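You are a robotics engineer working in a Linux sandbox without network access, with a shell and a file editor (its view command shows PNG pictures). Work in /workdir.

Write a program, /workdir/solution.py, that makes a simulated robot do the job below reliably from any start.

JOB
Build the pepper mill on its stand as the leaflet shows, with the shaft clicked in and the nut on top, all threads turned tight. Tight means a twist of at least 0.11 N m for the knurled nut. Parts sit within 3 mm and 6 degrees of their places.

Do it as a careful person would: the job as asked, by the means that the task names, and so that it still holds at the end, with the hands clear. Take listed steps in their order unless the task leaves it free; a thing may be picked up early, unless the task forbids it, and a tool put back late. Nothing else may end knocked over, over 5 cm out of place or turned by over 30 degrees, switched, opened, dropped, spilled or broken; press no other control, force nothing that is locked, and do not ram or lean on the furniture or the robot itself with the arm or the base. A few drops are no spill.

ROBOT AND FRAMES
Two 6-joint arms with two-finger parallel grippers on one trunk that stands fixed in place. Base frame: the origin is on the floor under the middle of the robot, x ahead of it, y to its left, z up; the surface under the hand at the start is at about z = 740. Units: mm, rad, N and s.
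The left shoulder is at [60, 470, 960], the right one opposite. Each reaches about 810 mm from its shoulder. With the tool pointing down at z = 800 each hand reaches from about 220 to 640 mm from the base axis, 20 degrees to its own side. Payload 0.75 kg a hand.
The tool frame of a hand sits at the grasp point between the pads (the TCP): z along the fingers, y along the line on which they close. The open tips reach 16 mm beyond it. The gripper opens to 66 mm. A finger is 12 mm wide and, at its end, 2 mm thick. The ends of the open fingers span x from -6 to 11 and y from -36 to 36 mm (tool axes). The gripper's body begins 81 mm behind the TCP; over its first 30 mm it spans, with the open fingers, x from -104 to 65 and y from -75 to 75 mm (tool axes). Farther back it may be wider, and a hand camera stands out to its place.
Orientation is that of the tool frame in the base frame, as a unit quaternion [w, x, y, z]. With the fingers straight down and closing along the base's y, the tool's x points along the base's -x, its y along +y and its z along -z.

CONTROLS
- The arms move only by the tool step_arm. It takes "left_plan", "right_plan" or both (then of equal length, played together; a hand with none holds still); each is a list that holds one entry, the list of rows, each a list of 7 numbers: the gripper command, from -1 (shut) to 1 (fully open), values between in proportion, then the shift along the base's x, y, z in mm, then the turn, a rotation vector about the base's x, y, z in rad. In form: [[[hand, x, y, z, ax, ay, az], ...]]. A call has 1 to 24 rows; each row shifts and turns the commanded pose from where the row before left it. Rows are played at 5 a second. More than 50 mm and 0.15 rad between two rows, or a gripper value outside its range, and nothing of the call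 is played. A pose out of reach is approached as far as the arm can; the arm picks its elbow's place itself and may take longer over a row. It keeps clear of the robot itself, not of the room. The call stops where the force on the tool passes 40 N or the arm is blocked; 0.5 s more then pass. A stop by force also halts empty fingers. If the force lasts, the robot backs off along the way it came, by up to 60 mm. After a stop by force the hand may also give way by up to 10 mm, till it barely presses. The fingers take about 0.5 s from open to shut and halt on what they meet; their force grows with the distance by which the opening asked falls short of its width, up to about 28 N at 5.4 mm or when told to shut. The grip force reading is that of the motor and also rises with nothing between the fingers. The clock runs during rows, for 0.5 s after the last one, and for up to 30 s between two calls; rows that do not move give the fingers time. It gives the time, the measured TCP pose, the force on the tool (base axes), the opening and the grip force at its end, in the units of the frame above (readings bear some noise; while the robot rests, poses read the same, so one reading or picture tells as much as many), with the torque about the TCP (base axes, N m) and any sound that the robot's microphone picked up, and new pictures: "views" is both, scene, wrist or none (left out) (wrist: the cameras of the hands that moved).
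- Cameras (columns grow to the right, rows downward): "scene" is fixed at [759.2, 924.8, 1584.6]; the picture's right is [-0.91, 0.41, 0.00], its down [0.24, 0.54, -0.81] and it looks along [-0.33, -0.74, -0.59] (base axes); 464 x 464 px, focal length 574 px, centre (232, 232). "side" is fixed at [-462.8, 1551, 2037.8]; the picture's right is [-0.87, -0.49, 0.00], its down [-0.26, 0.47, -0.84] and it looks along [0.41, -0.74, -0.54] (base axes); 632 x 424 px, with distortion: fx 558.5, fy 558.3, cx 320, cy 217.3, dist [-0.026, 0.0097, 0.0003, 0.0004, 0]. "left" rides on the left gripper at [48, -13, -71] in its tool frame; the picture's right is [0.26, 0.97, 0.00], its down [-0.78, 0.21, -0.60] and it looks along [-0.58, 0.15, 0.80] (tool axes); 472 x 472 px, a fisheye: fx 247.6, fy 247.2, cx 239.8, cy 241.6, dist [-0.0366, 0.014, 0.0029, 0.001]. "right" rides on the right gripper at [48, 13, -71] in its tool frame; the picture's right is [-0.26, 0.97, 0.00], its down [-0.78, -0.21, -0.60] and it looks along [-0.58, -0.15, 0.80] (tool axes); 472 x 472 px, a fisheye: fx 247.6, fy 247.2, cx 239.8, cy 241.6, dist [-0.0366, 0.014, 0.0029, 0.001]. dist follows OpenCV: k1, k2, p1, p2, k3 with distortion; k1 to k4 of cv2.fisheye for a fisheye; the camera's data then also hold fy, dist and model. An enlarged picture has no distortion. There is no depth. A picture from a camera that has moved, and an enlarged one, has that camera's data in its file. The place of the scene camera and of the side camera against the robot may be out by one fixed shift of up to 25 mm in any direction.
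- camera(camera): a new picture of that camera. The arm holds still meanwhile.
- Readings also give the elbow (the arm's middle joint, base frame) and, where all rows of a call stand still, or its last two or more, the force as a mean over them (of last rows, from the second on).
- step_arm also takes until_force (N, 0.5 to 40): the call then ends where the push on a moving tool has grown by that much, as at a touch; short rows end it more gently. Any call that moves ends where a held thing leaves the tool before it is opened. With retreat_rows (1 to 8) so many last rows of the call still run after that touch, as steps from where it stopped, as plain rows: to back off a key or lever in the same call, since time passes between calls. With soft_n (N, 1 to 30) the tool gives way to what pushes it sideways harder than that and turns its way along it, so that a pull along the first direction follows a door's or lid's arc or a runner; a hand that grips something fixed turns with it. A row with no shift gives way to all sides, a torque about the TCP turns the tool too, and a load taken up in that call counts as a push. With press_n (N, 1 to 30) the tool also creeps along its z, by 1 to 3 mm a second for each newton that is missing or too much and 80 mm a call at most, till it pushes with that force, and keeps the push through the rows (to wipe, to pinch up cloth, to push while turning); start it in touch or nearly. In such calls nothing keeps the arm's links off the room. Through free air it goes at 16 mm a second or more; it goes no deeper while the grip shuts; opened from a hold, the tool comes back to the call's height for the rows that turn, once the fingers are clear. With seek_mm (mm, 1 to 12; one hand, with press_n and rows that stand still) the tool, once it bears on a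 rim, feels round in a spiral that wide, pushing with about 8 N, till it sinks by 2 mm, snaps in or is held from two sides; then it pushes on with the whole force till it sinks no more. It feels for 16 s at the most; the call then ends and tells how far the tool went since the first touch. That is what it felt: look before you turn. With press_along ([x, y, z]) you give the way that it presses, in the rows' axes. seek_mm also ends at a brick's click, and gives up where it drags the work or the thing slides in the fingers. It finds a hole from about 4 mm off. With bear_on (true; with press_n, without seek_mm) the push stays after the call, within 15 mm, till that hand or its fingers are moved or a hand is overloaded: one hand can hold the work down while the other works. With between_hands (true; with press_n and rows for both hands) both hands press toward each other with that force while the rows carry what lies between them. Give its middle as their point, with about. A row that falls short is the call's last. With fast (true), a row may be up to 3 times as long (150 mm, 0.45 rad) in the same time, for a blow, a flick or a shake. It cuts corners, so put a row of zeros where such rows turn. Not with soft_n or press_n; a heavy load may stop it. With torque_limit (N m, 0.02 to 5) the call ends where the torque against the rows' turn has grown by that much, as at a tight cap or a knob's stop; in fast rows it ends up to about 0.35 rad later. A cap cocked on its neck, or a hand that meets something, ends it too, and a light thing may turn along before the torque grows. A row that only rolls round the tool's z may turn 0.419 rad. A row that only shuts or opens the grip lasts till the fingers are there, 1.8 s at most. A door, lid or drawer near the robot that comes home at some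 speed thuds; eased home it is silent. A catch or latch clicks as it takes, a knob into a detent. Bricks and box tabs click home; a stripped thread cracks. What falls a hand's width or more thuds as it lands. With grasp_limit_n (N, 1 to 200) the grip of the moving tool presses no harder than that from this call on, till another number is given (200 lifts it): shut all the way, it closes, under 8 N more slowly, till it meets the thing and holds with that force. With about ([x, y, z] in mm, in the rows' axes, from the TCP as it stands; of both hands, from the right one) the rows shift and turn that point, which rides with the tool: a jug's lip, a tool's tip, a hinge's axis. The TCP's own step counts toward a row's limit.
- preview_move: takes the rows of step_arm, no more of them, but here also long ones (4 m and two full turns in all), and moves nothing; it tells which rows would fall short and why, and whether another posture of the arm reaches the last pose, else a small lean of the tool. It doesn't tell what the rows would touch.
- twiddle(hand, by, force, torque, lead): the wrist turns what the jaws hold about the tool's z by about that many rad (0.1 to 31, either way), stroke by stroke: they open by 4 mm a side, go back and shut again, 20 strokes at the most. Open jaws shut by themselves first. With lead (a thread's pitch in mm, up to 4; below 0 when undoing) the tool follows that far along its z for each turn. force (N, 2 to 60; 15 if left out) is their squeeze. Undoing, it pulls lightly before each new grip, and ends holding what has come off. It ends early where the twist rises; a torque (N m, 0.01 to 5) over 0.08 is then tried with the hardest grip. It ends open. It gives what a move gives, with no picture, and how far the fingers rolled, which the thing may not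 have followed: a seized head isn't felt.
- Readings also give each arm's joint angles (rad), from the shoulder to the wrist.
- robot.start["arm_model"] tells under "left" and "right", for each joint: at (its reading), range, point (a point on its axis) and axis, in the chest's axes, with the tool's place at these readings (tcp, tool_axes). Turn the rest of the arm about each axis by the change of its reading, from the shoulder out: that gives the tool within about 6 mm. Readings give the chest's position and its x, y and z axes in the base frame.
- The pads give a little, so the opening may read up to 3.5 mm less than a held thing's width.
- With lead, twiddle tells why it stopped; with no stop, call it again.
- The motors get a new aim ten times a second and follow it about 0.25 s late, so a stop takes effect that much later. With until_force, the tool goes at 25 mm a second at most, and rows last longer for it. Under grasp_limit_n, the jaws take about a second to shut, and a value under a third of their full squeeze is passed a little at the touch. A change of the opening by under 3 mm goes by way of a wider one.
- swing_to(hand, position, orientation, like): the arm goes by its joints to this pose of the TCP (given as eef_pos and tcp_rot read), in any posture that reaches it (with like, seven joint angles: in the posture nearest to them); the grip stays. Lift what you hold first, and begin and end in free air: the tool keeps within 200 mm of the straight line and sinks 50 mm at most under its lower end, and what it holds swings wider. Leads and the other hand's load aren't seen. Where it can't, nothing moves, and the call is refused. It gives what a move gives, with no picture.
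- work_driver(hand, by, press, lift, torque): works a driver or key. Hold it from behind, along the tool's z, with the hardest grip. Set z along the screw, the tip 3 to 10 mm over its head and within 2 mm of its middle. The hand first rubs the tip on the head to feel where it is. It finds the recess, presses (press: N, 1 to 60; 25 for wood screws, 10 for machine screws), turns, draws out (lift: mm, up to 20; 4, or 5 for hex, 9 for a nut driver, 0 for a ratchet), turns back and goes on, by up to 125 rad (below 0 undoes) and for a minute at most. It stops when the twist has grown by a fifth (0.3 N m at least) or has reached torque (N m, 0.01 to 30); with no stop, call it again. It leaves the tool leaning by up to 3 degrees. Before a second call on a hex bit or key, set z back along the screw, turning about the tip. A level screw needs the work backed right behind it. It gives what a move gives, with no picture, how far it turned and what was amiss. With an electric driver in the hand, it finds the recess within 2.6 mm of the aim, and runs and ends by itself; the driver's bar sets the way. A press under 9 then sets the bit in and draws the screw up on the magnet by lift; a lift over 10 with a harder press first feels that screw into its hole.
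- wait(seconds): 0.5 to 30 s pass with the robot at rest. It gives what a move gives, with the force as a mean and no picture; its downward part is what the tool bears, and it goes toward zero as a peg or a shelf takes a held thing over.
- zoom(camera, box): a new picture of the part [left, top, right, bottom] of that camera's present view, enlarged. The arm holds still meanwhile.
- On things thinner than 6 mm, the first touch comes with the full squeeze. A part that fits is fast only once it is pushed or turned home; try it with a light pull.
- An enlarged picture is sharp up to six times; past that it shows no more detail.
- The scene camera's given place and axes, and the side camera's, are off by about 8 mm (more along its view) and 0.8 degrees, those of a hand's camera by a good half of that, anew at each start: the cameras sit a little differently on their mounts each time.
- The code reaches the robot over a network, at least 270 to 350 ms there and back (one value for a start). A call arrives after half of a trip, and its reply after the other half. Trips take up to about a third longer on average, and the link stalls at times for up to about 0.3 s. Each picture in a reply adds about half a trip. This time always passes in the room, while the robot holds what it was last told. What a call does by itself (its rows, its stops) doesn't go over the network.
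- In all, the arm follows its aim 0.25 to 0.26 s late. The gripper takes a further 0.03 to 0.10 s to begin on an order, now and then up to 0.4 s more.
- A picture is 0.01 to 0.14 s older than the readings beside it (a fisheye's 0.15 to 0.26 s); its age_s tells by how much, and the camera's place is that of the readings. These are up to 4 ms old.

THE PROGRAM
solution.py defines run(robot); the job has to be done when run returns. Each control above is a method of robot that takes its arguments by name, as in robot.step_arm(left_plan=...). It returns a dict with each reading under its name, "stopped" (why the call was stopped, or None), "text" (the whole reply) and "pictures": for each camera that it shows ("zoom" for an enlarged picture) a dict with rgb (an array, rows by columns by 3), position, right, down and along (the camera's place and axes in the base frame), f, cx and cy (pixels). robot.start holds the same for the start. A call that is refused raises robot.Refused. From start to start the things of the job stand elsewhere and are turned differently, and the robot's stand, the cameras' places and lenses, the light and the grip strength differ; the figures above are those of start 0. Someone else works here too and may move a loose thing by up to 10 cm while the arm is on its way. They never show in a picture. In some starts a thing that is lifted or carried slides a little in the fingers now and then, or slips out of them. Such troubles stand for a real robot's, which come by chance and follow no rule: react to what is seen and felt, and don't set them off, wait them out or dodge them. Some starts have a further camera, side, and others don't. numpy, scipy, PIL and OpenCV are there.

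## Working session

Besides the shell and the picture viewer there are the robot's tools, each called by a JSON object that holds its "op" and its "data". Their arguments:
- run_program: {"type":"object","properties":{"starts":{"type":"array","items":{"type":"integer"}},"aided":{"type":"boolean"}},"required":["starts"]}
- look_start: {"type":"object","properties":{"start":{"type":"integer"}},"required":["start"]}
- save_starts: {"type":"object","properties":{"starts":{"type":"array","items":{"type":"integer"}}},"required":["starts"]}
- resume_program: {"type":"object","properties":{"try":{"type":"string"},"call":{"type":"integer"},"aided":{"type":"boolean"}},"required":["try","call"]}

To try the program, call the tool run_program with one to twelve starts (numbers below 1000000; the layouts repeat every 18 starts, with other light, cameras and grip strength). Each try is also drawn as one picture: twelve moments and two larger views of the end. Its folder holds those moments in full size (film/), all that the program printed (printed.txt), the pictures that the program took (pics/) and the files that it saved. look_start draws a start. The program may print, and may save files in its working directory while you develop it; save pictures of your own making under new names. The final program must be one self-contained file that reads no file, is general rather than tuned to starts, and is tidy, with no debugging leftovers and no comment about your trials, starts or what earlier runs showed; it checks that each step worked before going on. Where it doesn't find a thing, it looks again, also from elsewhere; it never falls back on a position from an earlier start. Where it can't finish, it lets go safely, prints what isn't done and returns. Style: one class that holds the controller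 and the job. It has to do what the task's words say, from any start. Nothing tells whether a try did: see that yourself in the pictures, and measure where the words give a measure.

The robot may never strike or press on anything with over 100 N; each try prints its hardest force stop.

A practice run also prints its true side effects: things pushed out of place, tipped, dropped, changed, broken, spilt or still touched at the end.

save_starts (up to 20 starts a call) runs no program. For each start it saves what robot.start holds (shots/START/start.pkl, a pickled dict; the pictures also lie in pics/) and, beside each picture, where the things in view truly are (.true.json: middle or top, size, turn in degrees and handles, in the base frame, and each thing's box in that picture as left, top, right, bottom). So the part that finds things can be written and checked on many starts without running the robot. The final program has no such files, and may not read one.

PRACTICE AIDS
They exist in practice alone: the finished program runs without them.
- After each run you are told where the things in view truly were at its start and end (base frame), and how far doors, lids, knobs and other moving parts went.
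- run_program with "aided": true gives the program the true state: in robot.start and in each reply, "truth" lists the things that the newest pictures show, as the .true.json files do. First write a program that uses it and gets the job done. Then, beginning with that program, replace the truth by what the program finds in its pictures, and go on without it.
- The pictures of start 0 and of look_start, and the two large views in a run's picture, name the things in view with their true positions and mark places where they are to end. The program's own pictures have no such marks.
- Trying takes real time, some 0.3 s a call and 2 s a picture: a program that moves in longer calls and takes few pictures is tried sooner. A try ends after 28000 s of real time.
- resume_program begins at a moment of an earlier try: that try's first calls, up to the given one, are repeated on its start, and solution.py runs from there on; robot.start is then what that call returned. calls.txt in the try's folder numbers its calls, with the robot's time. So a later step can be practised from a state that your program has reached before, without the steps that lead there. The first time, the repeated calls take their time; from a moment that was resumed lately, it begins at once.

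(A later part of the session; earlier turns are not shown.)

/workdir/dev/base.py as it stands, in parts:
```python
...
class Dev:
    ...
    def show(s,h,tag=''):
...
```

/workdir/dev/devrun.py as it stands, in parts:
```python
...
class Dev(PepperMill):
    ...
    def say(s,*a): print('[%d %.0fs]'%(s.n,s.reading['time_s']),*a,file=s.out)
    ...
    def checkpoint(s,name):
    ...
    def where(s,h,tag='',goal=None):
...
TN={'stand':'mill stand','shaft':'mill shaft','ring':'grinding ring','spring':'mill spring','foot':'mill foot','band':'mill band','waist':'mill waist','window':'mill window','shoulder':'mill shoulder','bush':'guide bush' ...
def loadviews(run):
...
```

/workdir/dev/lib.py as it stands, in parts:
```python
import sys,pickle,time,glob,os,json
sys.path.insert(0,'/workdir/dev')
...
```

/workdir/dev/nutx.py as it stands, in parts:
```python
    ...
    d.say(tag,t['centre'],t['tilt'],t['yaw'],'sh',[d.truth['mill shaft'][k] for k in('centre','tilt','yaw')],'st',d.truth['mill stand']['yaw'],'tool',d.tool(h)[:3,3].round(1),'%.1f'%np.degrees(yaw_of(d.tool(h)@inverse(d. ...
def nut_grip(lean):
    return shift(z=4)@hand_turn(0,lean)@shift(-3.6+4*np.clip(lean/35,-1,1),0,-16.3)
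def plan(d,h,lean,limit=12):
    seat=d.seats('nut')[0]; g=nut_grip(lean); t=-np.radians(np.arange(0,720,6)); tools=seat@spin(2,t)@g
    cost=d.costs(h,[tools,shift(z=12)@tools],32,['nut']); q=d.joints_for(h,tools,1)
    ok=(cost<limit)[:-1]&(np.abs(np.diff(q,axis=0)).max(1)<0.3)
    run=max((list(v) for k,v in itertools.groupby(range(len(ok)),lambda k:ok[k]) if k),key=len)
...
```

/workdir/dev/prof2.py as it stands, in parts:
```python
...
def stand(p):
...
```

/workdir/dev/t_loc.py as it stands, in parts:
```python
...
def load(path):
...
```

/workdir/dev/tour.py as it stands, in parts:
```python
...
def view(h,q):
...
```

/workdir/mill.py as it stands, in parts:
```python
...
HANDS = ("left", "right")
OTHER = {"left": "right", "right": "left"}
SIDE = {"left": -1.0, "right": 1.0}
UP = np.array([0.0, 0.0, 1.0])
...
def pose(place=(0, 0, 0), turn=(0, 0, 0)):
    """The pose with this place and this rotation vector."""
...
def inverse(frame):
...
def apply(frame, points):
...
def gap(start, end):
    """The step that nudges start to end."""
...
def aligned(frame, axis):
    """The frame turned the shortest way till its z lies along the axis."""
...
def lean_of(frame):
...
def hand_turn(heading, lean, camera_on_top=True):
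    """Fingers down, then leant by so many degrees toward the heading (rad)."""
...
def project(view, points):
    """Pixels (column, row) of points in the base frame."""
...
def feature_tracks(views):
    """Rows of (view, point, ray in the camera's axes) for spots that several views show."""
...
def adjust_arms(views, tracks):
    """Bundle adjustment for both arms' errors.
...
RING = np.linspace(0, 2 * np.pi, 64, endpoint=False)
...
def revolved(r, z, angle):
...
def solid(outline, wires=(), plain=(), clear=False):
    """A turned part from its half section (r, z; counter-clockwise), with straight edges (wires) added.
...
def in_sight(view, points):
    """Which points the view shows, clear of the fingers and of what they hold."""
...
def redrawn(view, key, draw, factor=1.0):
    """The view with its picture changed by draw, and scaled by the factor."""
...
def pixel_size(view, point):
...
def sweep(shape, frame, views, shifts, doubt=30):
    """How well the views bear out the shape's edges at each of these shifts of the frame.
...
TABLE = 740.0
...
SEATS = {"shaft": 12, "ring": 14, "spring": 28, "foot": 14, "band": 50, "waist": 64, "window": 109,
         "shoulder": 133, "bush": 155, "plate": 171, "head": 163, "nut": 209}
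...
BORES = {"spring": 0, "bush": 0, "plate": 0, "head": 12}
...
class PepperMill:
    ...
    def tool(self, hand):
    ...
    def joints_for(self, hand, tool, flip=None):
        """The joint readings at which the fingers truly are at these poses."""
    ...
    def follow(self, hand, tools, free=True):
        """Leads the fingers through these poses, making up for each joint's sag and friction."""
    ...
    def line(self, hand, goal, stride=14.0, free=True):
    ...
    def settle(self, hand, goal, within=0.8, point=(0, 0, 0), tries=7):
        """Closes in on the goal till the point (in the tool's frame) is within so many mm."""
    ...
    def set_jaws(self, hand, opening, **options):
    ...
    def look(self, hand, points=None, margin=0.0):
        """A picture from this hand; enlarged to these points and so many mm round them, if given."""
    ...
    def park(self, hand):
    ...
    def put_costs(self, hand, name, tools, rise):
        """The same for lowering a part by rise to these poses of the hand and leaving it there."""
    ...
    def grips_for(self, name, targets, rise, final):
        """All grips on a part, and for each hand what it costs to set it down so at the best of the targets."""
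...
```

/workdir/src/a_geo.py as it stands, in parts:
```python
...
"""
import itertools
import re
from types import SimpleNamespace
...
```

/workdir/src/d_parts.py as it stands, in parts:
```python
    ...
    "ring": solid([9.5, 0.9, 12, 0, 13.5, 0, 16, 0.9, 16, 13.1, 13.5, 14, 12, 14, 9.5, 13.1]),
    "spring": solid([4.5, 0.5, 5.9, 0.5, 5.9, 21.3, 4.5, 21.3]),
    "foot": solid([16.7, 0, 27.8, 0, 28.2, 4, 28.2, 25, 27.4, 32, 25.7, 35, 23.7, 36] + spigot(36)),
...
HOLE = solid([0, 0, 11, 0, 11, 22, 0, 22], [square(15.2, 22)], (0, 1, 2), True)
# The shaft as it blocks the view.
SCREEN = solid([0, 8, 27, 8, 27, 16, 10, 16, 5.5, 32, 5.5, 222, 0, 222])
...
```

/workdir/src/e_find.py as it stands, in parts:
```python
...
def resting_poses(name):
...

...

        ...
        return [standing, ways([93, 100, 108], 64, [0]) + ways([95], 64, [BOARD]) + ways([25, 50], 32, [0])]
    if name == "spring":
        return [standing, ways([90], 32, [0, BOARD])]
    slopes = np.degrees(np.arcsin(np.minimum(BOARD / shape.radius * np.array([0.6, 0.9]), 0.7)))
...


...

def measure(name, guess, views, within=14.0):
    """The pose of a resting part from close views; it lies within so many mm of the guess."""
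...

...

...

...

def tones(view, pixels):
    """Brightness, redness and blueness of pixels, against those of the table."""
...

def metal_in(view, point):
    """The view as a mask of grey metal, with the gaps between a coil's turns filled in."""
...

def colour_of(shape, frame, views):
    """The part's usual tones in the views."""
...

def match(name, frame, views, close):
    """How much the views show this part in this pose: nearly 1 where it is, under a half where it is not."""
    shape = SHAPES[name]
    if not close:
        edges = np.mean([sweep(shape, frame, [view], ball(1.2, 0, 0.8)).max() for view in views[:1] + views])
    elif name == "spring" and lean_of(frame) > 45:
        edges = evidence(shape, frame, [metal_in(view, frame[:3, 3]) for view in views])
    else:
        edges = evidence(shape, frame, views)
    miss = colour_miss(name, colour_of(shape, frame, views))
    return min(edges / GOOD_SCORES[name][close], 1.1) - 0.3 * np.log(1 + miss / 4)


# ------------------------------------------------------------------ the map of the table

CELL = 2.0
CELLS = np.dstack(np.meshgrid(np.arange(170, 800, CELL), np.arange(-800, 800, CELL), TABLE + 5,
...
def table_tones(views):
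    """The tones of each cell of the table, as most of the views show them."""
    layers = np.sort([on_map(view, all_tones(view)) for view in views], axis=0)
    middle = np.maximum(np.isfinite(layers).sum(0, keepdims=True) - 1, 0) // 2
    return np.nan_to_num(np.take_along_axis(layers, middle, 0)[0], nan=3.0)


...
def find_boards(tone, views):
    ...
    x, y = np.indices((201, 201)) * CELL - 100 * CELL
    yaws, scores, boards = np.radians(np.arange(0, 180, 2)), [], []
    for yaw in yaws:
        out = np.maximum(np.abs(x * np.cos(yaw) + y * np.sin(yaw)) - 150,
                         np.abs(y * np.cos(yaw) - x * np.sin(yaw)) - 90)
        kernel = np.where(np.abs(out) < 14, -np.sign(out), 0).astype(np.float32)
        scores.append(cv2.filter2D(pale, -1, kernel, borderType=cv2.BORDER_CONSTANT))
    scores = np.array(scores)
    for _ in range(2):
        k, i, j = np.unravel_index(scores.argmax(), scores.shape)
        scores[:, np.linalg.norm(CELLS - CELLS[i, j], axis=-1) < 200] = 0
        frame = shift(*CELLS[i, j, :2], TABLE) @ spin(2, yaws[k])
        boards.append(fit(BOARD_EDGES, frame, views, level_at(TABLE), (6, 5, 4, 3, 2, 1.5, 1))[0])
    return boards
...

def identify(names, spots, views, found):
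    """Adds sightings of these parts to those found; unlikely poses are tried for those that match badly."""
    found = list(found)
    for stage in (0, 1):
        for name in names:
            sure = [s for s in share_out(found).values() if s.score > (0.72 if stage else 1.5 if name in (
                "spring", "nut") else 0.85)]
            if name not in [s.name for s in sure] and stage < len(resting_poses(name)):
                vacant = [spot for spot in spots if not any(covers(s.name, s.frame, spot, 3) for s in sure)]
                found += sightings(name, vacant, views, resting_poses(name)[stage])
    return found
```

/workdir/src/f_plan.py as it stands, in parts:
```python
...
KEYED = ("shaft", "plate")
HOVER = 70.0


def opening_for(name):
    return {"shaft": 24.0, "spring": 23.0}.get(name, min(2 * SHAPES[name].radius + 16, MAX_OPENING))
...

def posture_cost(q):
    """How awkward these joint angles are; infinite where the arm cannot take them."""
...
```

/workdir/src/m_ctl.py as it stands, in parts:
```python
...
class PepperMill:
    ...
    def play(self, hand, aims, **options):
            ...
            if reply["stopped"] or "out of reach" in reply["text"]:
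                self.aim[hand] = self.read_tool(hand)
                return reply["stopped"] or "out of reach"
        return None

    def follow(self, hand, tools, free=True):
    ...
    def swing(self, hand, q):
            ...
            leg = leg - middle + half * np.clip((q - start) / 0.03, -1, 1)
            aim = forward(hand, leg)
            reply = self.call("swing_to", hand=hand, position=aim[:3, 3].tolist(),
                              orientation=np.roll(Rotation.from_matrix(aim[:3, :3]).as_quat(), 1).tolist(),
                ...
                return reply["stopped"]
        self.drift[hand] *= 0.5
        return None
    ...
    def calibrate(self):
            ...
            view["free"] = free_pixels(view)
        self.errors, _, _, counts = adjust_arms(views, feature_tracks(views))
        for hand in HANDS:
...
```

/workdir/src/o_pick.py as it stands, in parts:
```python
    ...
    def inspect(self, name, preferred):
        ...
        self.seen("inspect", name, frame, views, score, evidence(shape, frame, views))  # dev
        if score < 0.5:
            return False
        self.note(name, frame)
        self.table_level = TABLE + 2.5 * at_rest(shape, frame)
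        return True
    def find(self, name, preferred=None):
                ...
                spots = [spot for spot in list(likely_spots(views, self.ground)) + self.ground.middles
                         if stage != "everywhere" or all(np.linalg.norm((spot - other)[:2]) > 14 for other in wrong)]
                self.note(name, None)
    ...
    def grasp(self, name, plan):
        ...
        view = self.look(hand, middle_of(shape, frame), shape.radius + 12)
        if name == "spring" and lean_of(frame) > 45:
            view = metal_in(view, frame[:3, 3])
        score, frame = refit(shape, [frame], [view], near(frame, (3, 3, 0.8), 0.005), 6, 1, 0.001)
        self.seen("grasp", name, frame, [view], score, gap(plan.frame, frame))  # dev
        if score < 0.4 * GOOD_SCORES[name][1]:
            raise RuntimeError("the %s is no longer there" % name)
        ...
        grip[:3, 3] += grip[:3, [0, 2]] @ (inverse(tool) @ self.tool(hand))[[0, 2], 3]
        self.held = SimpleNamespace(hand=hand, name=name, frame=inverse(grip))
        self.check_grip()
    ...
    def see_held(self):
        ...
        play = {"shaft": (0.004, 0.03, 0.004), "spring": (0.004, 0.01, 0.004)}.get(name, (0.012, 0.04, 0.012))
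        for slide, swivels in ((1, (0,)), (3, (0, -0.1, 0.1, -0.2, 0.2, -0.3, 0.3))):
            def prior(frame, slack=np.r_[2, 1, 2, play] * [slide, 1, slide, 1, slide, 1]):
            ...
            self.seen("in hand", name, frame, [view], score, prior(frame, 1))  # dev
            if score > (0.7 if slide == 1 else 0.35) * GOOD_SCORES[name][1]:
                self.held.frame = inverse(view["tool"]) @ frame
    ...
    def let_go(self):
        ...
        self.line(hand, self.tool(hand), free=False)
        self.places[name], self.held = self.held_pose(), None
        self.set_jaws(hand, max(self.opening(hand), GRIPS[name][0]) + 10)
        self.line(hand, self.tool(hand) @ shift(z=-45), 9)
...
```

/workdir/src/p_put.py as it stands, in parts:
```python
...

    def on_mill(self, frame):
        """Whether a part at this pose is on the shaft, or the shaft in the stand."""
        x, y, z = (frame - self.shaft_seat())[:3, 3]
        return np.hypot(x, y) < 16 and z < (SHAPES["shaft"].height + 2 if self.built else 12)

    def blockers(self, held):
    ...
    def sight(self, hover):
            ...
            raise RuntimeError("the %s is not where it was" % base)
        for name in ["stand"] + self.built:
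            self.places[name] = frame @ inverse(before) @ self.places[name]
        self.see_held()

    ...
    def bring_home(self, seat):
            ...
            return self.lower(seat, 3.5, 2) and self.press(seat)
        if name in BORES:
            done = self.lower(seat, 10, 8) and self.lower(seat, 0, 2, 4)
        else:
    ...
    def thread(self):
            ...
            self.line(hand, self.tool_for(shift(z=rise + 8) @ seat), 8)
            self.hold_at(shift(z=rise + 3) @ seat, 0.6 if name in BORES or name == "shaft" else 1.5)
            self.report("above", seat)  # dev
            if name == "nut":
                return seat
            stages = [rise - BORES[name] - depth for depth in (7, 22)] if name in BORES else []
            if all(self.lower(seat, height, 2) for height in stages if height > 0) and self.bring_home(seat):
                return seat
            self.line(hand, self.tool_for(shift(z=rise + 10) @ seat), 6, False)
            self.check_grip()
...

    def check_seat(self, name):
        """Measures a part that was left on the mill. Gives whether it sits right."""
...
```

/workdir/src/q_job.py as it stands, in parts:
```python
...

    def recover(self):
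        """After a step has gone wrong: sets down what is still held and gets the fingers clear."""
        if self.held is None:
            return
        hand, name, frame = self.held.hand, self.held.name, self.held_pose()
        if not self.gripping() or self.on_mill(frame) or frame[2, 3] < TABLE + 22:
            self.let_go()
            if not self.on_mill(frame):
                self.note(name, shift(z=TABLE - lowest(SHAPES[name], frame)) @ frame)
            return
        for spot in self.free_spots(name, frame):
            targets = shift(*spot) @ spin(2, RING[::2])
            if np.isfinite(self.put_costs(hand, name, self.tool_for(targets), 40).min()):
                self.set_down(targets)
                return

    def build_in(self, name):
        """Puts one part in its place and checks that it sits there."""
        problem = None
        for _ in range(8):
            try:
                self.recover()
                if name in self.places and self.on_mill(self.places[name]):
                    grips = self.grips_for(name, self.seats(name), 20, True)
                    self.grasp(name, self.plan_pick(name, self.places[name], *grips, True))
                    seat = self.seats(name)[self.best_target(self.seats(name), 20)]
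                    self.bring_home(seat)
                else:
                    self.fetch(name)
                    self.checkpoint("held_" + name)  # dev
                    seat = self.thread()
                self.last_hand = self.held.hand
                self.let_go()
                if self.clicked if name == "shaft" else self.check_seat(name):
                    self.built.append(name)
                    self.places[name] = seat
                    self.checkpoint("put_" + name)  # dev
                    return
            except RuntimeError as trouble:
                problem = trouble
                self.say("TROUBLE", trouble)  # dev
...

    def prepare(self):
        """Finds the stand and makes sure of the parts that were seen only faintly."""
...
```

```bash
cd /workdir; cp -r src src_bak3; python3 - <<'E'
import re
def sub(f,a,b,n=1):
    s=open('src/'+f).read(); assert s.count(a)>=1,(f,a); assert n==0 or s.count(a)==n,(f,a,s.count(a)); open('src/'+f,'w').write(s.replace(a,b))
# ---- 1 controller
sub('a_geo.py','import itertools\n','import contextlib\nimport itertools\n')
sub('m_ctl.py','''                self.aim[hand] = self.read_tool(hand)
                return reply["stopped"] or "out of reach"
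        return None
''','''                self.steady(hand)
                return reply["stopped"] or "out of reach"
        return None

    def command_joints(self, hand, q):
        aim = forward(hand, q)
        reply = self.call("swing_to", hand=hand, position=aim[:3, 3].tolist(),
                          orientation=np.roll(Rotation.from_matrix(aim[:3, :3]).as_quat(), 1).tolist(),
                          like=np.insert(q, 2, 0).tolist())
        self.aim[hand] = aim
        return reply["stopped"]

    def steady(self, hand):
        """After a stop the robot keeps an aim of its own: commands the pose that holds the arm where it is."""
        q = self.joints(hand) - dead_band(hand, self.joints(hand))[0]
        self.aim[hand] = forward(hand, q)
        with contextlib.suppress(RuntimeError):
            self.command_joints(hand, q)
''')
s=open('src/m_ctl.py').read()
i=s.index('            aim = forward(hand, leg)\n'); j=s.index('        self.drift[hand] *= 0.5')
s=s[:i]+'''            try:
                stopped = self.command_joints(hand, leg)
            except RuntimeError:
                stopped = self.play(hand, forward(hand, np.linspace(self.joints(hand), leg, 13)[1:]))
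            if stopped:
                self.steady(hand)
                return stopped
'''+s[j:]
open('src/m_ctl.py','w').write(s)
sub('m_ctl.py','self.errors, _, _, counts = adjust_arms(views, feature_tracks(views))','self.errors = adjust_arms(views, feature_tracks(views))[0]')
# ---- memory
sub('e_find.py','''    layers = np.sort([on_map(view, all_tones(view)) for view in views], axis=0)
    middle = np.maximum(np.isfinite(layers).sum(0, keepdims=True) - 1, 0) // 2
    return np.nan_to_num(np.take_along_axis(layers, middle, 0)[0], nan=3.0)
''','''    layers, tone = [on_map(view, all_tones(view)).astype(np.float16) for view in views], []
    for row in range(len(CELLS)):
        ranked = np.sort([layer[row].astype(np.float32) for layer in layers], axis=0)
        middle = np.maximum(np.isfinite(ranked).sum(0, keepdims=True) - 1, 0) // 2
        tone.append(np.take_along_axis(ranked, middle, 0)[0])
    return np.nan_to_num(tone, nan=3.0)
''')
sub('e_find.py','''    yaws, scores, boards = np.radians(np.arange(0, 180, 2)), [], []
    for yaw in yaws:
''','''    scores, yaws, boards = np.zeros(pale.shape), np.zeros(pale.shape), []
    for yaw in np.radians(np.arange(0, 180, 2)):
''')
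sub('e_find.py','''        scores.append(cv2.filter2D(pale, -1, kernel, borderType=cv2.BORDER_CONSTANT))
    scores = np.array(scores)
    for _ in range(2):
        k, i, j = np.unravel_index(scores.argmax(), scores.shape)
        scores[:, np.linalg.norm(CELLS - CELLS[i, j], axis=-1) < 200] = 0
        frame = shift(*CELLS[i, j, :2], TABLE) @ spin(2, yaws[k])
''','''        score = cv2.filter2D(pale, -1, kernel, borderType=cv2.BORDER_CONSTANT)
        scores, yaws = np.maximum(scores, score), np.where(score > scores, yaw, yaws)
    for _ in range(2):
        cell = np.unravel_index(scores.argmax(), scores.shape)
        scores[np.linalg.norm(CELLS - CELLS[cell], axis=-1) < 200] = 0
        frame = shift(*CELLS[cell][:2], TABLE) @ spin(2, yaws[cell])
''')
E
python3 - <<'E'
import sys; sys.path.insert(0,'/workdir/dev')
from devrun import *
import collections
for r in sorted(os.listdir('runs')):
    if os.path.exists(f'runs/{r}/views.pkl') and r>='013':
        V=loadviews(r); c=collections.Counter((v.get('tag'),v['fit'][0][0] if 'fit' in v and isinstance(v['fit'][0][0],str) else '') for v in V)
        print(r,len(V),{k:n for k,n in c.items() if k[1]=='spring' or k[0]=='seat' and k[1] in('window','shoulder')}, V[-1]['rgb'].shape if V else '')
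E
grep -h -o "o [0-9.]* [0-9.]*$" runs/021_start0/log.txt | sort -k3 -n | tail -1;  grep -h -o "o [0-9.]* [0-9.]*$" runs/021_start8/log.txt | sort -k3 -n | tail -1;  grep -h -o "o [0-9.]* [0-9.]*$" runs/021_start9/log.txt | sort -k3 -n | tail -1
```

```text
021_start0 253 {('inspect', 'spring'): 70, ('grasp', 'spring'): 1, ('in hand', 'spring'): 2} (472, 472, 3)
021_start16 153 {('inspect', 'spring'): 2, ('grasp', 'spring'): 1, ('in hand', 'spring'): 2, ('seat', 'spring'): 2, ('seat', 'window'): 2, ('seat', 'shoulder'): 2} (472, 472, 3)
021_start8 316 {('inspect', 'spring'): 2, ('grasp', 'spring'): 1, ('in hand', 'spring'): 2, ('seat', 'spring'): 2, ('seat', 'window'): 4, ('seat', 'shoulder'): 2} (472, 472, 3)
021_start9 130 {('inspect', 'spring'): 2, ('grasp', 'spring'): 1, ('in hand', 'spring'): 2, ('seat', 'spring'): 2, ('seat', 'window'): 2} (472, 472, 3)
022_start16 3 {} (472, 472, 3)
023_start16 0 {} 
024_start16 0 {} 
025_start16 0 {} 
026_start16 0 {} 
027_start16 0 {} 
o 4.4 28.4
o 51.2 29.5
o 51.6 28.9
```

```bash
cd /workdir; python3 - <<'E'
def sub(f,a,b,n=1):
    s=open('src/'+f).read(); assert s.count(a)>=1,(f,a); assert n==0 or s.count(a)==n,(f,a,s.count(a)); open('src/'+f,'w').write(s.replace(a,b))
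def cut(f,a,b,new):
    s=open('src/'+f).read(); i=s.index(a); j=s.index(b,i) if b else len(s); open('src/'+f,'w').write(s[:i]+new+s[j:])
sub('d_parts.py','5.9, 21.3, 4.5, 21.3]','5.9, 20.3, 4.5, 20.3]')
sub('d_parts.py','''# The shaft as it blocks the view.''','''# The window's upper half: through the lower one, the edges of the waist show.
WINDOW_TOP = solid([16.7, 10, 26.8, 10, 26.8, 24, 20.3, 24, 20.3, 29, 16.7, 29], plain=(0,), clear=True)
COIL_PITCH = 2.95
# The turns of a lying spring seem so much higher than they are.
COIL_RISE = 4.0
THREAD_PITCH = 0.8
# How high over its seat the nut rests on the start of the thread.
THREAD_START = 4.5
# The shaft as it blocks the view.''')
cut('e_find.py','def measure(','def tones(','''def stripes_of(view, point):
    """The view's fine light and dark stripes, from -1 to 1."""
    def draw(rgb):
        size, tone = pixel_size(view, point), np.log(rgb.mean(-1, dtype=np.float32) + 30)
        band = cv2.GaussianBlur(tone, (0, 0), 0.25 / size) - cv2.GaussianBlur(tone, (0, 0), 1.2 / size)
        return band / np.sqrt(cv2.GaussianBlur(band * band, (0, 0), 0.8 / size) + 0.01)

    return redrawn(view, ("stripes",), draw)["rgb"]


def coil_match(frame, view, shifts):
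    """How clearly the view shows the turns of the spring at each of these shifts of its pose."""
    eye, middle = apply(inverse(frame), view["frame"][:3, 3]), middle_of(SHAPES["spring"], frame)
    z, aside = (grid.ravel() for grid in np.meshgrid(np.arange(1, 20, 0.7), np.linspace(-1.25, 1.25, 11)))
    points = apply(frame, revolved(5.2, z, np.arctan2(eye[1], eye[0]) + aside))
    wave = (np.exp(1j * (2 * np.pi * z / COIL_PITCH - aside)) * np.cos(0.6 * aside)).astype(np.complex64)
    seen, stripes = in_sight(view, points), stripes_of(view, middle)
    cells = np.rint(project(view, points[seen])).astype(int) @ [1, stripes.shape[1]]
    moves = np.rint(project(view, middle + shifts) - project(view, middle)).astype(int) @ [1, stripes.shape[1]]
    return np.abs(wave[seen] @ stripes.take(cells[:, None] + moves, mode="clip")) / np.abs(wave).sum()


def lying_coil(frames, views, shifts):
    """Of these poses and shifts of the lying spring, the one whose turns all views show best: (match, pose)."""
    scores = np.array([np.prod([coil_match(frame, view, shifts + COIL_RISE * UP) for view in views], axis=0)
                       for frame in frames])
    best, moved = np.unravel_index(scores.argmax(), scores.shape)
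    return scores.max() ** (1 / len(views)), shift(*shifts[moved]) @ frames[best]


def measure(name, guess, views, within=14.0):
    """The pose of a resting part from close views; it lies within so many mm of the guess."""
    shape, spot = SHAPES[name], middle_of(SHAPES[name], guess)
    size = float(np.clip(shape.radius / 16, 0.6, 0.9))
    frames = [guess] + [shift(*spot[:2]) @ frame for frame in sum(resting_poses(name), [])]
    groups = [[frame for frame in frames if round(lean_of(frame) / 90) == attitude] for attitude in range(3)]

    def prior(frame):
        return at_rest(shape, frame)

    if name == "spring":
        _, frame = lying_coil(groups[1], views, ball(within, 4, 1.2))
        score, frame = lying_coil(tipped(shape, frame, (3, 6)), views, ball(2, 2, 0.4))
        if score > 0.22:
            return frame
        groups = groups[:1]
    results = []
    for group in filter(None, groups):
        _, frame = search(shape, group, views, ball(within, 4, 1.4 * size), size, prior, 6)[0]
        score, frame = search(shape, tipped(shape, frame, (6, 12)), views, ball(4, 4, size), 0.8 * size, prior, 3)[0]
        results.append((score * (1 if lean_of(frame) < 60 else 0.7 if name == "window" else 0.85), frame))
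    frame = max(results, key=lambda result: result[0])[1]
    square_lean = 90 * round(lean_of(frame) / 90)
    squarely = abs(lean_of(frame) - square_lean) < (20 if name == "spring" else 2 if name == "shaft" else 5)

    def final_prior(f):
        return np.r_[prior(f), squarely * (f[2:3, 2] if square_lean == 90 else f[:2, 2]) / 0.004]

    frame, _ = fit(shape, frame, views, final_prior, (0.8, 0.6, 0.5, 0.4, 0.3, 0.3))
    return best_turn(shape, frame, views, final_prior) if name in KEYED else frame


''')
cut('e_find.py','def metal_in(','def colour_of(','')
sub('e_find.py','''    if name == "spring":
        return [standing, ways([90], 32, [0, BOARD])]''','''    if name == "spring":
        return [standing, [frame for frame in ways([90], 32, [0, BOARD]) if frame[1, 2] > -0.01]]''')
cut('e_find.py','def match(','\n\n# ------------------------------------------------------------------ the map','''def match(name, frame, views, close):
    """How much the views show this part in this pose: nearly 1 where it is, under a half where it is not."""
    shape = SHAPES[name]
    if not close:
        edges = np.mean([sweep(shape, frame, [view], ball(1.2, 0, 0.8)).max() for view in views[:1] + views])
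    elif name != "spring":
        edges = evidence(shape, frame, views)
    elif lean_of(frame) > 45:
        edges = 0.6 * lying_coil([frame], views, ball(1, 1, 0.5))[0]
    else:
        turns = max(coil_match(frame, view, ball(1, 1, 0.5)).max() for view in views)
        edges = min(evidence(shape, frame, views), 2 * turns - 0.12)
    miss = colour_miss(name, colour_of(shape, frame, views))
    return min(edges / GOOD_SCORES[name][close], 1.1) - 0.3 * np.log(1 + miss / 4)
''')
cut('e_find.py','def identify(',None,'''def identify(names, spots, views, found):
    """Adds sightings of these parts to those found; unlikely poses are tried for those that match badly."""
    found = list(found)
    for stage, name in itertools.product((0, 1), names):
        enough = 1.5 if name == "spring" or (name, stage) == ("nut", 0) else (0.85, 0.72)[stage]
        sure = [s for s in share_out(found).values() if s.score > enough]
        if name not in [s.name for s in sure] and stage < len(resting_poses(name)):
            sure = [s for s in share_out(found).values() if s.score > 0.85 and s.name not in ("spring", "nut")] + sure
            vacant = [spot for spot in spots if not any(covers(s.name, s.frame, spot, 3) for s in sure)]
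            found += sightings(name, vacant, views, resting_poses(name)[stage])
    return found


''')
E
cat > dev/t_spr5.py <<'E'
from devrun import *
S=pickle.load(open('/tmp/spr.pkl','rb')); sh=SHAPES['spring']
for k,V in enumerate(S):
    c=np.array(V[0]['truth']['mill spring']['centre']); g=shift(*(c+[3,-3,-10])); t=time.time()
    f=measure('spring',g,V); print(k,V[0]['truth']['mill spring']['tilt'],(middle_of(sh,f)-c).round(1),'%.0f'%lean_of(f),'match %.2f'%match('spring',f,V,True),'ev %.2f'%evidence(sh,f,V),[round(coil_match(f,v,ball(1,1,.5)).max(),2) for v in V],'%.1fs'%(time.time()-t))
V=[v for v in loadviews('021_start0') if v.get('tag')=='inspect' and v['fit'][0][0]=='spring']
for k in range(0,24,2):
    W=V[k:k+2]; c=np.array(W[0]['truth']['mill spring']['centre']); f=measure('spring',W[0]['fit'][0][1],W)
    print(k,(middle_of(sh,f)-c).round(1),'%.0f'%lean_of(f),'match %.2f'%match('spring',f,W,True),'ev %.2f'%evidence(sh,f,W),[round(coil_match(f,v,ball(1,1,.5)).max(),2) for v in W])
E
python3 dev/t_spr5.py
```

```text
0 0 [ 4.8  2.5 -2.2] 0 match 1.09 ev 0.29 [np.float32(0.23), np.float32(0.29)] 0.6s
1 0 [ 5.   2.8 -2.2] 0 match 1.10 ev 0.28 [np.float32(0.31), np.float32(0.26)] 0.6s
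2 90 [ 7.4  2.2 -2.1] 88 match 0.86 ev 0.07 [np.float32(0.45), np.float32(0.53)] 0.3s
3 90 [ 7.   1.4 -0.8] 90 match 0.87 ev 0.09 [np.float32(0.4), np.float32(0.54)] 0.3s
4 90 [ 7.4  1.8 -0.8] 88 match 0.85 ev 0.10 [np.float32(0.44), np.float32(0.54)] 0.3s
5 0 [ 2.1  0.6 -2. ] 0 match 0.90 ev 0.23 [np.float32(0.28), np.float32(0.24)] 0.6s
6 0 [ 2.5 -2.1 -2.4] 0 match 0.88 ev 0.23 [np.float32(0.3), np.float32(0.03)] 0.6s
7 0 [ 5.3  0.1 -4.3] 0 match 0.99 ev 0.26 [np.float32(0.3), np.float32(0.03)] 0.6s
8 0 [-2.1  0.9 -3.7] 0 match 1.00 ev 0.28 [np.float32(0.29), np.float32(0.03)] 0.5s
9 90 [3.4 1.  0.6] 86 match 0.85 ev 0.12 [np.float32(0.44), np.float32(0.43)] 0.3s
10 0 [ 2.6 -0.  -3. ] 0 match 1.02 ev 0.26 [np.float32(0.3), np.float32(0.04)] 0.5s
11 0 [ 1.2  6.8 -1.1] 0 match 1.08 ev 0.29 [np.float32(0.33), np.float32(0.07)] 0.5s
12 0 [ 3.6 -1.8 -0.7] 0 match 1.07 ev 0.27 [np.float32(0.27), np.float32(0.03)] 0.6s
13 0 [ 2.5 -1.6 -2.6] 0 match 0.98 ev 0.25 [np.float32(0.29), np.float32(0.02)] 0.6s
0 [ 4.9  2.5 -2.4] 0 match 1.09 ev 0.29 [np.float32(0.23), np.float32(0.29)]
2 [ 5.   2.8 -2.1] 0 match 1.09 ev 0.29 [np.float32(0.32), np.float32(0.26)]
4 [71.9 74.3  6.5] 0 match -0.60 ev 0.08 [np.float32(0.01), np.float32(0.03)]
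6 [-20.7  75.    4.7] 0 match -0.59 ev 0.08 [np.float32(0.0), np.float32(0.01)]
8 [  40.3 -135.4   14.8] 1 match -0.51 ev 0.08 [np.float32(0.02), np.float32(0.03)]
10 [-105.3  123.4    6. ] 0 match -0.52 ev 0.10 [np.float32(0.0), np.float32(0.01)]
12 [-166.9  110.4   12.4] 30 match -0.88 ev 0.03 [np.float32(0.0), np.float32(0.0)]
14 [-49.8   6.9   0.8] 0 match -0.79 ev 0.10 [np.float32(0.02), np.float32(0.01)]
16 [-106.3  123.2    8.1] 0 match -0.50 ev 0.10 [np.float32(0.0), np.float32(0.01)]
18 [  44.6 -136.5    3.2] 0 match -0.56 ev 0.08 [np.float32(0.03), np.float32(0.03)]
20 [ 7.1  2.  -1.4] 88 match 0.87 ev 0.09 [np.float32(0.45), np.float32(0.52)]
22 [  44.2 -136.2    5.5] 0 match -0.54 ev 0.12 [np.float32(0.02), np.float32(0.02)]
```

```bash
cd /workdir; cat > dev/ed.py <<'E'
def sub(f,a,b,n=1):
    s=open('/workdir/src/'+f).read(); assert s.count(a)>=1,(f,a); assert n==0 or s.count(a)==n,(f,a,s.count(a)); open('/workdir/src/'+f,'w').write(s.replace(a,b))
def cut(f,a,b,new):
    s=open('/workdir/src/'+f).read(); i=s.index(a); j=s.index(b,i) if b else len(s); open('/workdir/src/'+f,'w').write(s[:i]+new+s[j:])
E
python3 - <<'E'
import sys; sys.path.insert(0,'dev')
from ed import *
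sub('e_find.py','''            sure = [s for s in share_out(found).values() if s.score > 0.85 and s.name not in ("spring", "nut")] + sure
''','')
# ---- inspect / find
sub('o_pick.py','''        if score < 0.5:
            return False
        self.note(name, frame)
''','''        if score < 0.3:
            return False
        if name == "spring" and lean_of(frame) > 45:
            frame = shift(z=self.table_level - TABLE - 2.5 * at_rest(shape, frame)) @ frame
        self.note(name, frame)
''')
sub('o_pick.py','if stage != "everywhere" or all(','if stage == "again" or all(')
sub('o_pick.py','''            for _ in range(2):
                sighting = share_out(self.sightings).get(name)''','''            for _ in range(2 if stage == "known" else 3):
                sighting = share_out(self.sightings).get(name)''')
sub('o_pick.py','''        if name == "spring" and lean_of(frame) > 45:
            view = metal_in(view, frame[:3, 3])
        score, frame = refit(shape, [frame], [view], near(frame, (3, 3, 0.8), 0.005), 6, 1, 0.001)
''','''        if name == "spring" and lean_of(frame) > 45:
            score, frame = lying_coil([frame], [view], ball(4, 0, 0.5))
        else:
            score, frame = refit(shape, [frame], [view], near(frame, (3, 3, 0.8), 0.005), 6, 1, 0.001)
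''')
sub('o_pick.py','self.held = SimpleNamespace(hand=hand, name=name, frame=inverse(grip))','self.held = SimpleNamespace(hand=hand, name=name, frame=inverse(grip), source=frame)')
sub('o_pick.py','''        for slide, swivels in ((1, (0,)), (3, (0, -0.1, 0.1, -0.2, 0.2, -0.3, 0.3))):''','''        for slide, swivels in ((1, (0,)), (3, (0, -0.1, 0.1, -0.2, 0.2, -0.3, 0.3)))[:2 - (name == "spring")]:''')
sub('o_pick.py','if score > (0.7 if slide == 1 else 0.35) * GOOD_SCORES[name][1]:','if score > (0.7 if slide == 1 and name != "spring" else 0.35) * GOOD_SCORES[name][1]:')
# ---- put
sub('p_put.py','''    def on_mill(self, frame):
        """Whether a part at this pose is on the shaft, or the shaft in the stand."""
        x, y, z = (frame - self.shaft_seat())[:3, 3]
        return np.hypot(x, y) < 16 and z < (SHAPES["shaft"].height + 2 if self.built else 12)
''','''    def nearest_seat(self, name, frame):
        return max(self.seats(name), key=lambda seat: (seat[:3, :3] * frame[:3, :3]).sum())

    def on_mill(self, frame):
        """Whether a part at this pose is on the shaft, or the shaft in the stand."""
        if frame is None:
            return False
        x, y, z = (frame - self.shaft_seat())[:3, 3]
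        return np.hypot(x, y) < 20 and z < (SHAPES["shaft"].height + 2 if self.built else 12)

    def move_mill(self, change):
        for name in ["stand"] + self.built:
            self.places[name] = change @ self.places[name]
''')
sub('p_put.py','''        for name in ["stand"] + self.built:
            self.places[name] = frame @ inverse(before) @ self.places[name]
        self.see_held()''','''        self.move_mill(frame @ inverse(before))
        self.see_held()''')
sub('p_put.py','''        if name in BORES:
            done =''','''        if name == "nut":
            return self.lower(seat, THREAD_START, 2, 2.5)
        if name in BORES:
            done =''')
sub('p_put.py','''0.6 if name in BORES or name == "shaft" else 1.5)''','''0.6 if name in (*BORES, "shaft", "nut") else 1.5)''')
sub('p_put.py','''            if name == "nut":
                return seat
''','')
sub('p_put.py','''and self.bring_home(seat):
                return seat
''','''and self.bring_home(seat):
                return
''')
cut('p_put.py','    def check_seat(',None,'''    def reseat(self, name):
        """Takes hold of a part that sits badly on the mill and brings it home."""
        grips = self.grips_for(name, self.seats(name), 20, True)
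        plan = self.plan_pick(name, self.places[name], *grips, True)
        if not np.isfinite(plan.cost):
            raise RuntimeError("no grip on the %s is within reach" % name)
        self.grasp(name, plan)
        seat = self.nearest_seat(name, self.held_pose())
        if not self.bring_home(seat):
            self.line(plan.hand, self.tool_for(shift(z=self.rise(name) + 10) @ seat), 6, False)
            self.check_grip()
            self.thread()

    def check_seat(self, name):
        """Measures a part that was left on the mill. Gives whether it sits right."""
        if name == "shaft":
            return self.clicked
        shape, left = WINDOW_TOP if name == "window" else SHAPES[name], self.places[name]
        seat = shift(z=THREAD_START * (name == "nut")) @ self.nearest_seat(name, left)
        for guess, margin in [(seat, 14), (seat, 26)] + [(left, 26)] * int(left[2, 3] > seat[2, 3] + 10):
            views = self.close_views(middle_of(shape, guess), shape.radius + margin, self.last_hand)
            for view in views:
                view["blockers"] = [(SHAPES[other], self.places[other]) for other in self.built[1:][-2:]]
            score, frame = pose_on_mill(name, shape, guess, views)
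            self.seen("seat", name, frame, views, score, gap(seat, frame))  # dev
            if score > (0.55 if margin < 20 else 0.4) * GOOD_SCORES[name][1]:
                self.places[name] = frame
                x, y, z = gap(seat, frame)[:3]
                return np.hypot(x, y) < 5.5 and z < 3 and lean_of(frame) < (10 if name in ("spring", "ring") else 4.5)
        self.note(name, shift(y=-60 * SIDE[self.last_hand], z=TABLE - seat[2, 3]) @ seat)
        return False

    # -------------------------------------------------------------- turning the nut

    def plan_stroke(self):
        """The hand that turns the nut farthest in one stroke, and its grips on the nut along that stroke."""
        seat, strokes = self.seats("nut")[0], []
        for hand, lean in itertools.product(HANDS, (0, -12, -24, -34, -42, -46)):
            grips = spin(2, -NUT_STEP * np.arange(96)) @ nut_grip(lean)
            smooth = np.abs(np.diff(self.joints_for(hand, seat @ grips, 1), axis=0)).max(1) < 0.36
            costs = self.costs(hand, [seat @ grips, seat @ shift(z=NUT_HOVER) @ grips], NUT_OPENING, ["nut"])[:-1]
            for limit, worth in ((9, 1), (15, 0.6)):
                for run, in ndimage.find_objects(ndimage.label(smooth & (costs < limit))[0]):
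                    strokes.append((worth * min(len(grips[run]), 40) - 0.1 * costs[run].mean(), hand, grips[run][:41]))
        worth, hand, grips = max(strokes, key=lambda stroke: stroke[0], default=(0, None, None))
        if worth < 2:
            raise RuntimeError("no hand can turn the nut")
        return hand, grips

    def see_nut(self, hand, grips):
        """Goes back along the stroke above the nut and measures it and the head. Gives the gap between them."""
        seat, head, views = self.seats("nut")[0], self.places["head"], []
        tools = seat @ shift(z=NUT_HOVER) @ grips[::-1]
        self.travel(hand, tools[0])
        self.set_jaws(hand, NUT_OPENING)
        for leg in [tools[:1]] + np.array_split(tools[1:], 2):
            self.follow(hand, leg)
            views.append(self.look(hand, apply(seat, [0, 0, -5]), 36))
        score, nut = refit(SHAPES["nut"], [seat @ shift(z=2)], views, near(seat @ shift(z=2), 5, 0.015), 9, 6)
        self.seen("nut", "nut", nut, views, score, gap(seat, nut))  # dev
        if score < 0.4 * GOOD_SCORES["nut"][1]:
            raise RuntimeError("the nut is not on the shaft")
        head = shift(*(nut - seat)[:2, 3]) @ head
        score, head = refit(SHAPES["head"], [head], views, near(head, (0.7, 0.7, 3), 0.01), 1, 4)
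        self.seen("head", "head", head, views, score, gap(self.places["head"], head))  # dev
        self.move_mill(shift(*(nut - seat)[:2, 3], (head - self.places["head"])[2, 3]))
        return max(nut[2, 3] - self.seats("nut")[0][2, 3], 0)

    def twists(self, hand, tools):
        """Leads the fingers along a stroke, a stretch at a time, and yields the twist read after each."""
        for stretch in np.array_split(tools[1:], (len(tools) + 2) // 4):
            if self.follow(hand, stretch, False):
                raise RuntimeError("the hand was stopped as it turned the nut")
            yield self.reading[hand + "_torque"][2]

    def screw(self, hand, grips, height):
        """Turns the nut down from this height, stroke by stroke. Gives whether it was felt to get tight.

        The joints' friction shows in the twist, so each reading is set against those of the strokes before.
        """
        seat, turns = self.seats("nut")[0], np.arange(len(grips)) * NUT_STEP / (2 * np.pi)
        tools = seat @ shift(z=NUT_HOVER) @ grips
        usual, strain = [list(self.twists(hand, tools))], 0.0
        for done in np.arange(0, height / THREAD_PITCH + 2.5, turns[-1]):
            way_back = tools[-2::-1]
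            tools = np.array([seat @ shift(z=max(height - THREAD_PITCH * (done + turn), 0)) @ grip
                              for turn, grip in zip(turns, grips)])
            self.follow(hand, way_back)
            self.line(hand, tools[0], 7)
            self.settle(hand, tools[0], 1.0, tries=3)
            if abs(self.set_jaws(hand, 0) - GRIPS["nut"][0]) > 4:
                raise RuntimeError("the nut is not between the fingers")
            expected = np.median(usual, axis=0)
            usual.append([])
            for twist, free in zip(self.twists(hand, shift(z=-2) @ tools), expected):
                usual[-1].append(twist)
                strain = max(strain + twist - free - 0.045, 0)
                if strain > 0.28:
                    break
            self.say("stroke %.1f" % done, np.round(usual[-1] - expected[:len(usual[-1])], 2), "strain %.2f" % strain, self.nut_state(hand))  # dev
            self.set_jaws(hand, NUT_OPENING)
            if strain > 0.28:
                return True
        return False

    def tighten(self):
        """Screws the nut down on the head till it is tight."""
        hand, grips = self.plan_stroke()
        self.say("stroke plan", hand, len(grips), 180 - lean_of(grips[0]))  # dev
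        self.park(OTHER[hand])
        height = self.see_nut(hand, grips)
        for attempt in range(3):
            felt = self.screw(hand, grips, height)
            self.line(hand, shift(z=NUT_HOVER) @ self.tool(hand), 7)
            height = self.see_nut(hand, grips)
            self.checkpoint("screwed%d" % attempt)  # dev
            if height < 2 and (felt or attempt):
                return hand, grips[len(grips) // 2]
        raise RuntimeError("the nut does not get tight")

    def press_mill(self, hand, grip):
        """Presses on top of the nut with the shut fingertips, so that the shaft is clicked in at the end."""
        top = self.seats("nut")[0] @ shift(z=SHAPES["nut"].height - NUT_BITE) @ grip
        self.travel(hand, shift(z=14) @ top)
        self.set_jaws(hand, 0)
        for _ in range(4):
            self.settle(hand, shift(z=4) @ top, tries=3)
            for depth in (3, 6, 9, 12, 15):
                self.line(hand, shift(z=-depth) @ top, 2, False)
                self.say("press", depth, self.clicked, self.nut_state(hand))  # dev
                if self.clicked and depth > 3:
                    break
            self.line(hand, shift(z=12) @ top, 3, False)
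            if self.clicked:
                return
        raise RuntimeError("the shaft is not clicked in")

''')
sub('f_plan.py','''HOVER = 70.0
''','''HOVER = 70.0
# Turning the nut: the turn of one row, the opening, the tips' height over its base, and that of a hand clear of it.
NUT_STEP, NUT_OPENING, NUT_BITE, NUT_HOVER = np.radians(7.5), 35.0, 4.0, 26.0
''')
sub('f_plan.py','''def posture_cost(''','''def nut_grip(lean):
    """The tool's pose on the nut for turning it, leant by so many degrees."""
    return shift(z=NUT_BITE) @ hand_turn(0, lean) @ shift(4 * np.clip(lean / 35, -1, 1) - 3.6, 0, -16.3)


def posture_cost(''')
sub('e_find.py','''def tones(''','''def pose_on_mill(name, shape, seat, views):
    """The pose of a part on the mill and its evidence; seated, unless the views speak clearly against that."""
    score, frame = refit(shape, [seat], views, near(seat, (4, 4, 2), 0.02), 5, 2, 0.002)
    frames = tipped(shape, seat @ shift(z=3), (8,)) + [seat @ shift(z=z) for z in (6, 13)]
    others = [refit(shape, frames, views, near(seat, 8, 0.03 if name == "spring" else 0.15), 5, 3, 0.002)]
    if max(score, others[0][0]) < 0.7 * GOOD_SCORES[name][1]:
        frames = tipped(shape, seat @ shift(z=8), (8, 16, 24))
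        others += search(shape, frames, views, ball(14, 8, 1.2), 0.8, near(seat, 15, 0.4), 5)[:1]
    return max([(score, frame)] + others, key=lambda result: result[0] * (1.12 if result[1] is frame else 1))


def tones(''')
cut('q_job.py','    def recover(','    def prepare(','''    def recover(self):
        """After a step has gone wrong: sets down what is still held and gets the fingers clear."""
        if self.held is None:
            return
        hand, name, frame = self.held.hand, self.held.name, self.held_pose()
        if self.gripping() and not self.on_mill(frame) and frame[2, 3] > TABLE + 22:
            rests = [shift(*spot) @ spin(2, RING[::2]) for spot in self.free_spots(name, frame)[:40]]
            with contextlib.suppress(RuntimeError, StopIteration):
                self.set_down(next(targets for targets in rests
                                   if np.isfinite(self.put_costs(hand, name, self.tool_for(targets), 40).min())))
                return
            if self.gripping():
                self.travel(hand, self.tool_for(shift(z=35) @ self.held.source))
                self.line(hand, self.tool_for(self.held.source), 4, False)
                frame = self.held_pose()
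        self.let_go()
        if not self.on_mill(frame):
            self.note(name, shift(z=TABLE - lowest(SHAPES[name], frame)) @ frame)

    def build_in(self, name):
        """Puts one part in its place and checks that it sits there."""
        problem, self.tried = "it does not sit right", []
        for _ in range(10):
            try:
                self.recover()
                if self.on_mill(self.places.get(name)) and self.check_seat(name):
                    self.places[name] = self.nearest_seat(name, self.places[name])
                    self.built.append(name)
                    self.checkpoint("put_" + name)  # dev
                    return
                if self.on_mill(self.places.get(name)):
                    self.reseat(name)
                else:
                    self.fetch(name)
                    self.checkpoint("held_" + name)  # dev
                    self.thread()
                self.let_go()
            except RuntimeError as trouble:
                problem = trouble
                self.say("TROUBLE", trouble)  # dev
        raise RuntimeError("the %s is not in its place (%s)" % (name, problem))

    def fasten(self):
        """Turns the nut tight and presses the mill home; a nut that has come off is put on again."""
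        for _ in range(4):
            try:
                if "nut" not in self.built:
                    self.build_in("nut")
                return self.press_mill(*self.tighten())
            except RuntimeError as trouble:
                problem = trouble
                self.say("TROUBLE", trouble)  # dev
            self.stand_clear()
            if "nut" in self.built:
                self.built.remove("nut")
        raise problem

    def stand_clear(self):
        """Lets go of all things and parks both arms."""
        self.recover()
        for hand in HANDS:
            if self.grip[hand] < 0:
                self.set_jaws(hand, NUT_OPENING)
            self.park(hand)

''')
s=open('src/q_job.py').read()
open('src/q_job.py','w').write(s+'''
    def build(self):
        """Does the whole job, or says what is left undone."""
        try:
            self.prepare()
            for name in list(SEATS)[:-1]:
                self.build_in(name)
            self.fasten()
            print("The mill is built, its nut is tight and its shaft is clicked in.")
        except (RuntimeError, ValueError) as trouble:
            self.say(traceback.format_exc())  # dev
            missing = [name for name in SEATS if name not in self.built]
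            print("Not done: %s. Still to put on: %s. The nut may not be tight." % (trouble, ", ".join(missing) or "nothing"))
        with contextlib.suppress(RuntimeError, ValueError):
            self.stand_clear()
''')
sub('o_pick.py','''        self.places[name], self.held = self.held_pose(), None
''','''        self.places[name], self.held, self.last_hand = self.held_pose(), None, hand
''')
E
cat >> dev/devrun.py <<'E'
def nut_state(s,h):
    t=s.truth.get('knurled nut'); m=s.truth.get('mill shaft'); r=s.reading
    if not t or not m: return 'o %s F %s'%(r[h+'_opening'],r[h+'_force'])
    return 'nut z %s tilt %s yaw %s shaft %s %s %s tip-nut %s o %s %s'%(t['centre'][2]-m['centre'][2]-108,t['tilt'],t['yaw'],m['centre'],m['tilt'],m['yaw'],(apply(s.tool(h),[3.6,0,16.3])-t['centre']).round(1),r[h+'_opening'],r[h+'_grip_force'])
Dev.nut_state=nut_state
E
sed -i 's/^import sys,pickle,time,glob,os,json/import sys,pickle,time,glob,os,json,traceback/' dev/lib.py
cat > dev/t_seat.py <<'E'
from devrun import *
for r in ('021_start16','021_start8','021_start9','021_start0'):
    V=[v for v in loadviews(r) if v.get('tag')=='seat']
    for k in range(0,len(V),2):
        W=V[k:k+2]; name,f=W[0]['fit'][0]; t=W[0]['truth'][TN[name]]; shape=WINDOW_TOP if name=='window' else SHAPES[name]
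        sh=W[0]['truth']['mill shaft']['centre']
        seat=shift(*(W[0]['blockers'][-1][1][:2,3] if W[0]['blockers'] else f[:2,3]),0)
        b=W[0]['blockers']
        if b:
            bn=[n for n in SHAPES if SHAPES[n].height==b[-1][0].height and SHAPES[n].radius==b[-1][0].radius][0]
            seat=b[-1][1]@shift(z=SEATS[name]-SEATS[bn])
        else: seat=aligned(f,UP)
        t0=time.time(); s,g=pose_on_mill(name,shape,seat,W)
        print(r[4:],name,'old',(gap(seat,f)[:3]).round(1),'%.1f'%lean_of(f),'new %.2f (%.2f)'%(s,s/GOOD_SCORES[name][1]),gap(seat,g)[:3].round(1),'%.1f'%lean_of(g),'true',np.array(t['centre'])-sh+[0,0,110-SEATS[name]-SHAPES[name].height/2],t['tilt'],'%.1fs'%(time.time()-t0))
E
python3 dev/t_seat.py
```

```text
start16 ring old [0. 0. 0.] 0.3 new 0.27 (0.70) [-0.1  0.1 -0.1] 0.6 true [0. 0. 0.] 1 0.7s
start16 spring old [ 0.6  1.4 -1. ] 2.2 new 0.25 (1.01) [ 0.3  1.1 -0.6] 1.5 true [0.   0.   0.85] 0 0.5sTraceback (most recent call last):
  File "/workdir/dev/t_seat.py", line 10, in <module>
    bn=[n for n in SHAPES if SHAPES[n].height==b[-1][0].height and SHAPES[n].radius==b[-1][0].radius][0]
       ~~~~~~~~~~~~~~~~~~~~~~~~~~~~~~~~~~~~~~~~~~~~~~~~~~~~~~~~~~~~~~~~~~~~~~~~~~~~~~~~~~~~~~~~~~~~~~^^^
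IndexError: list index out of range
```

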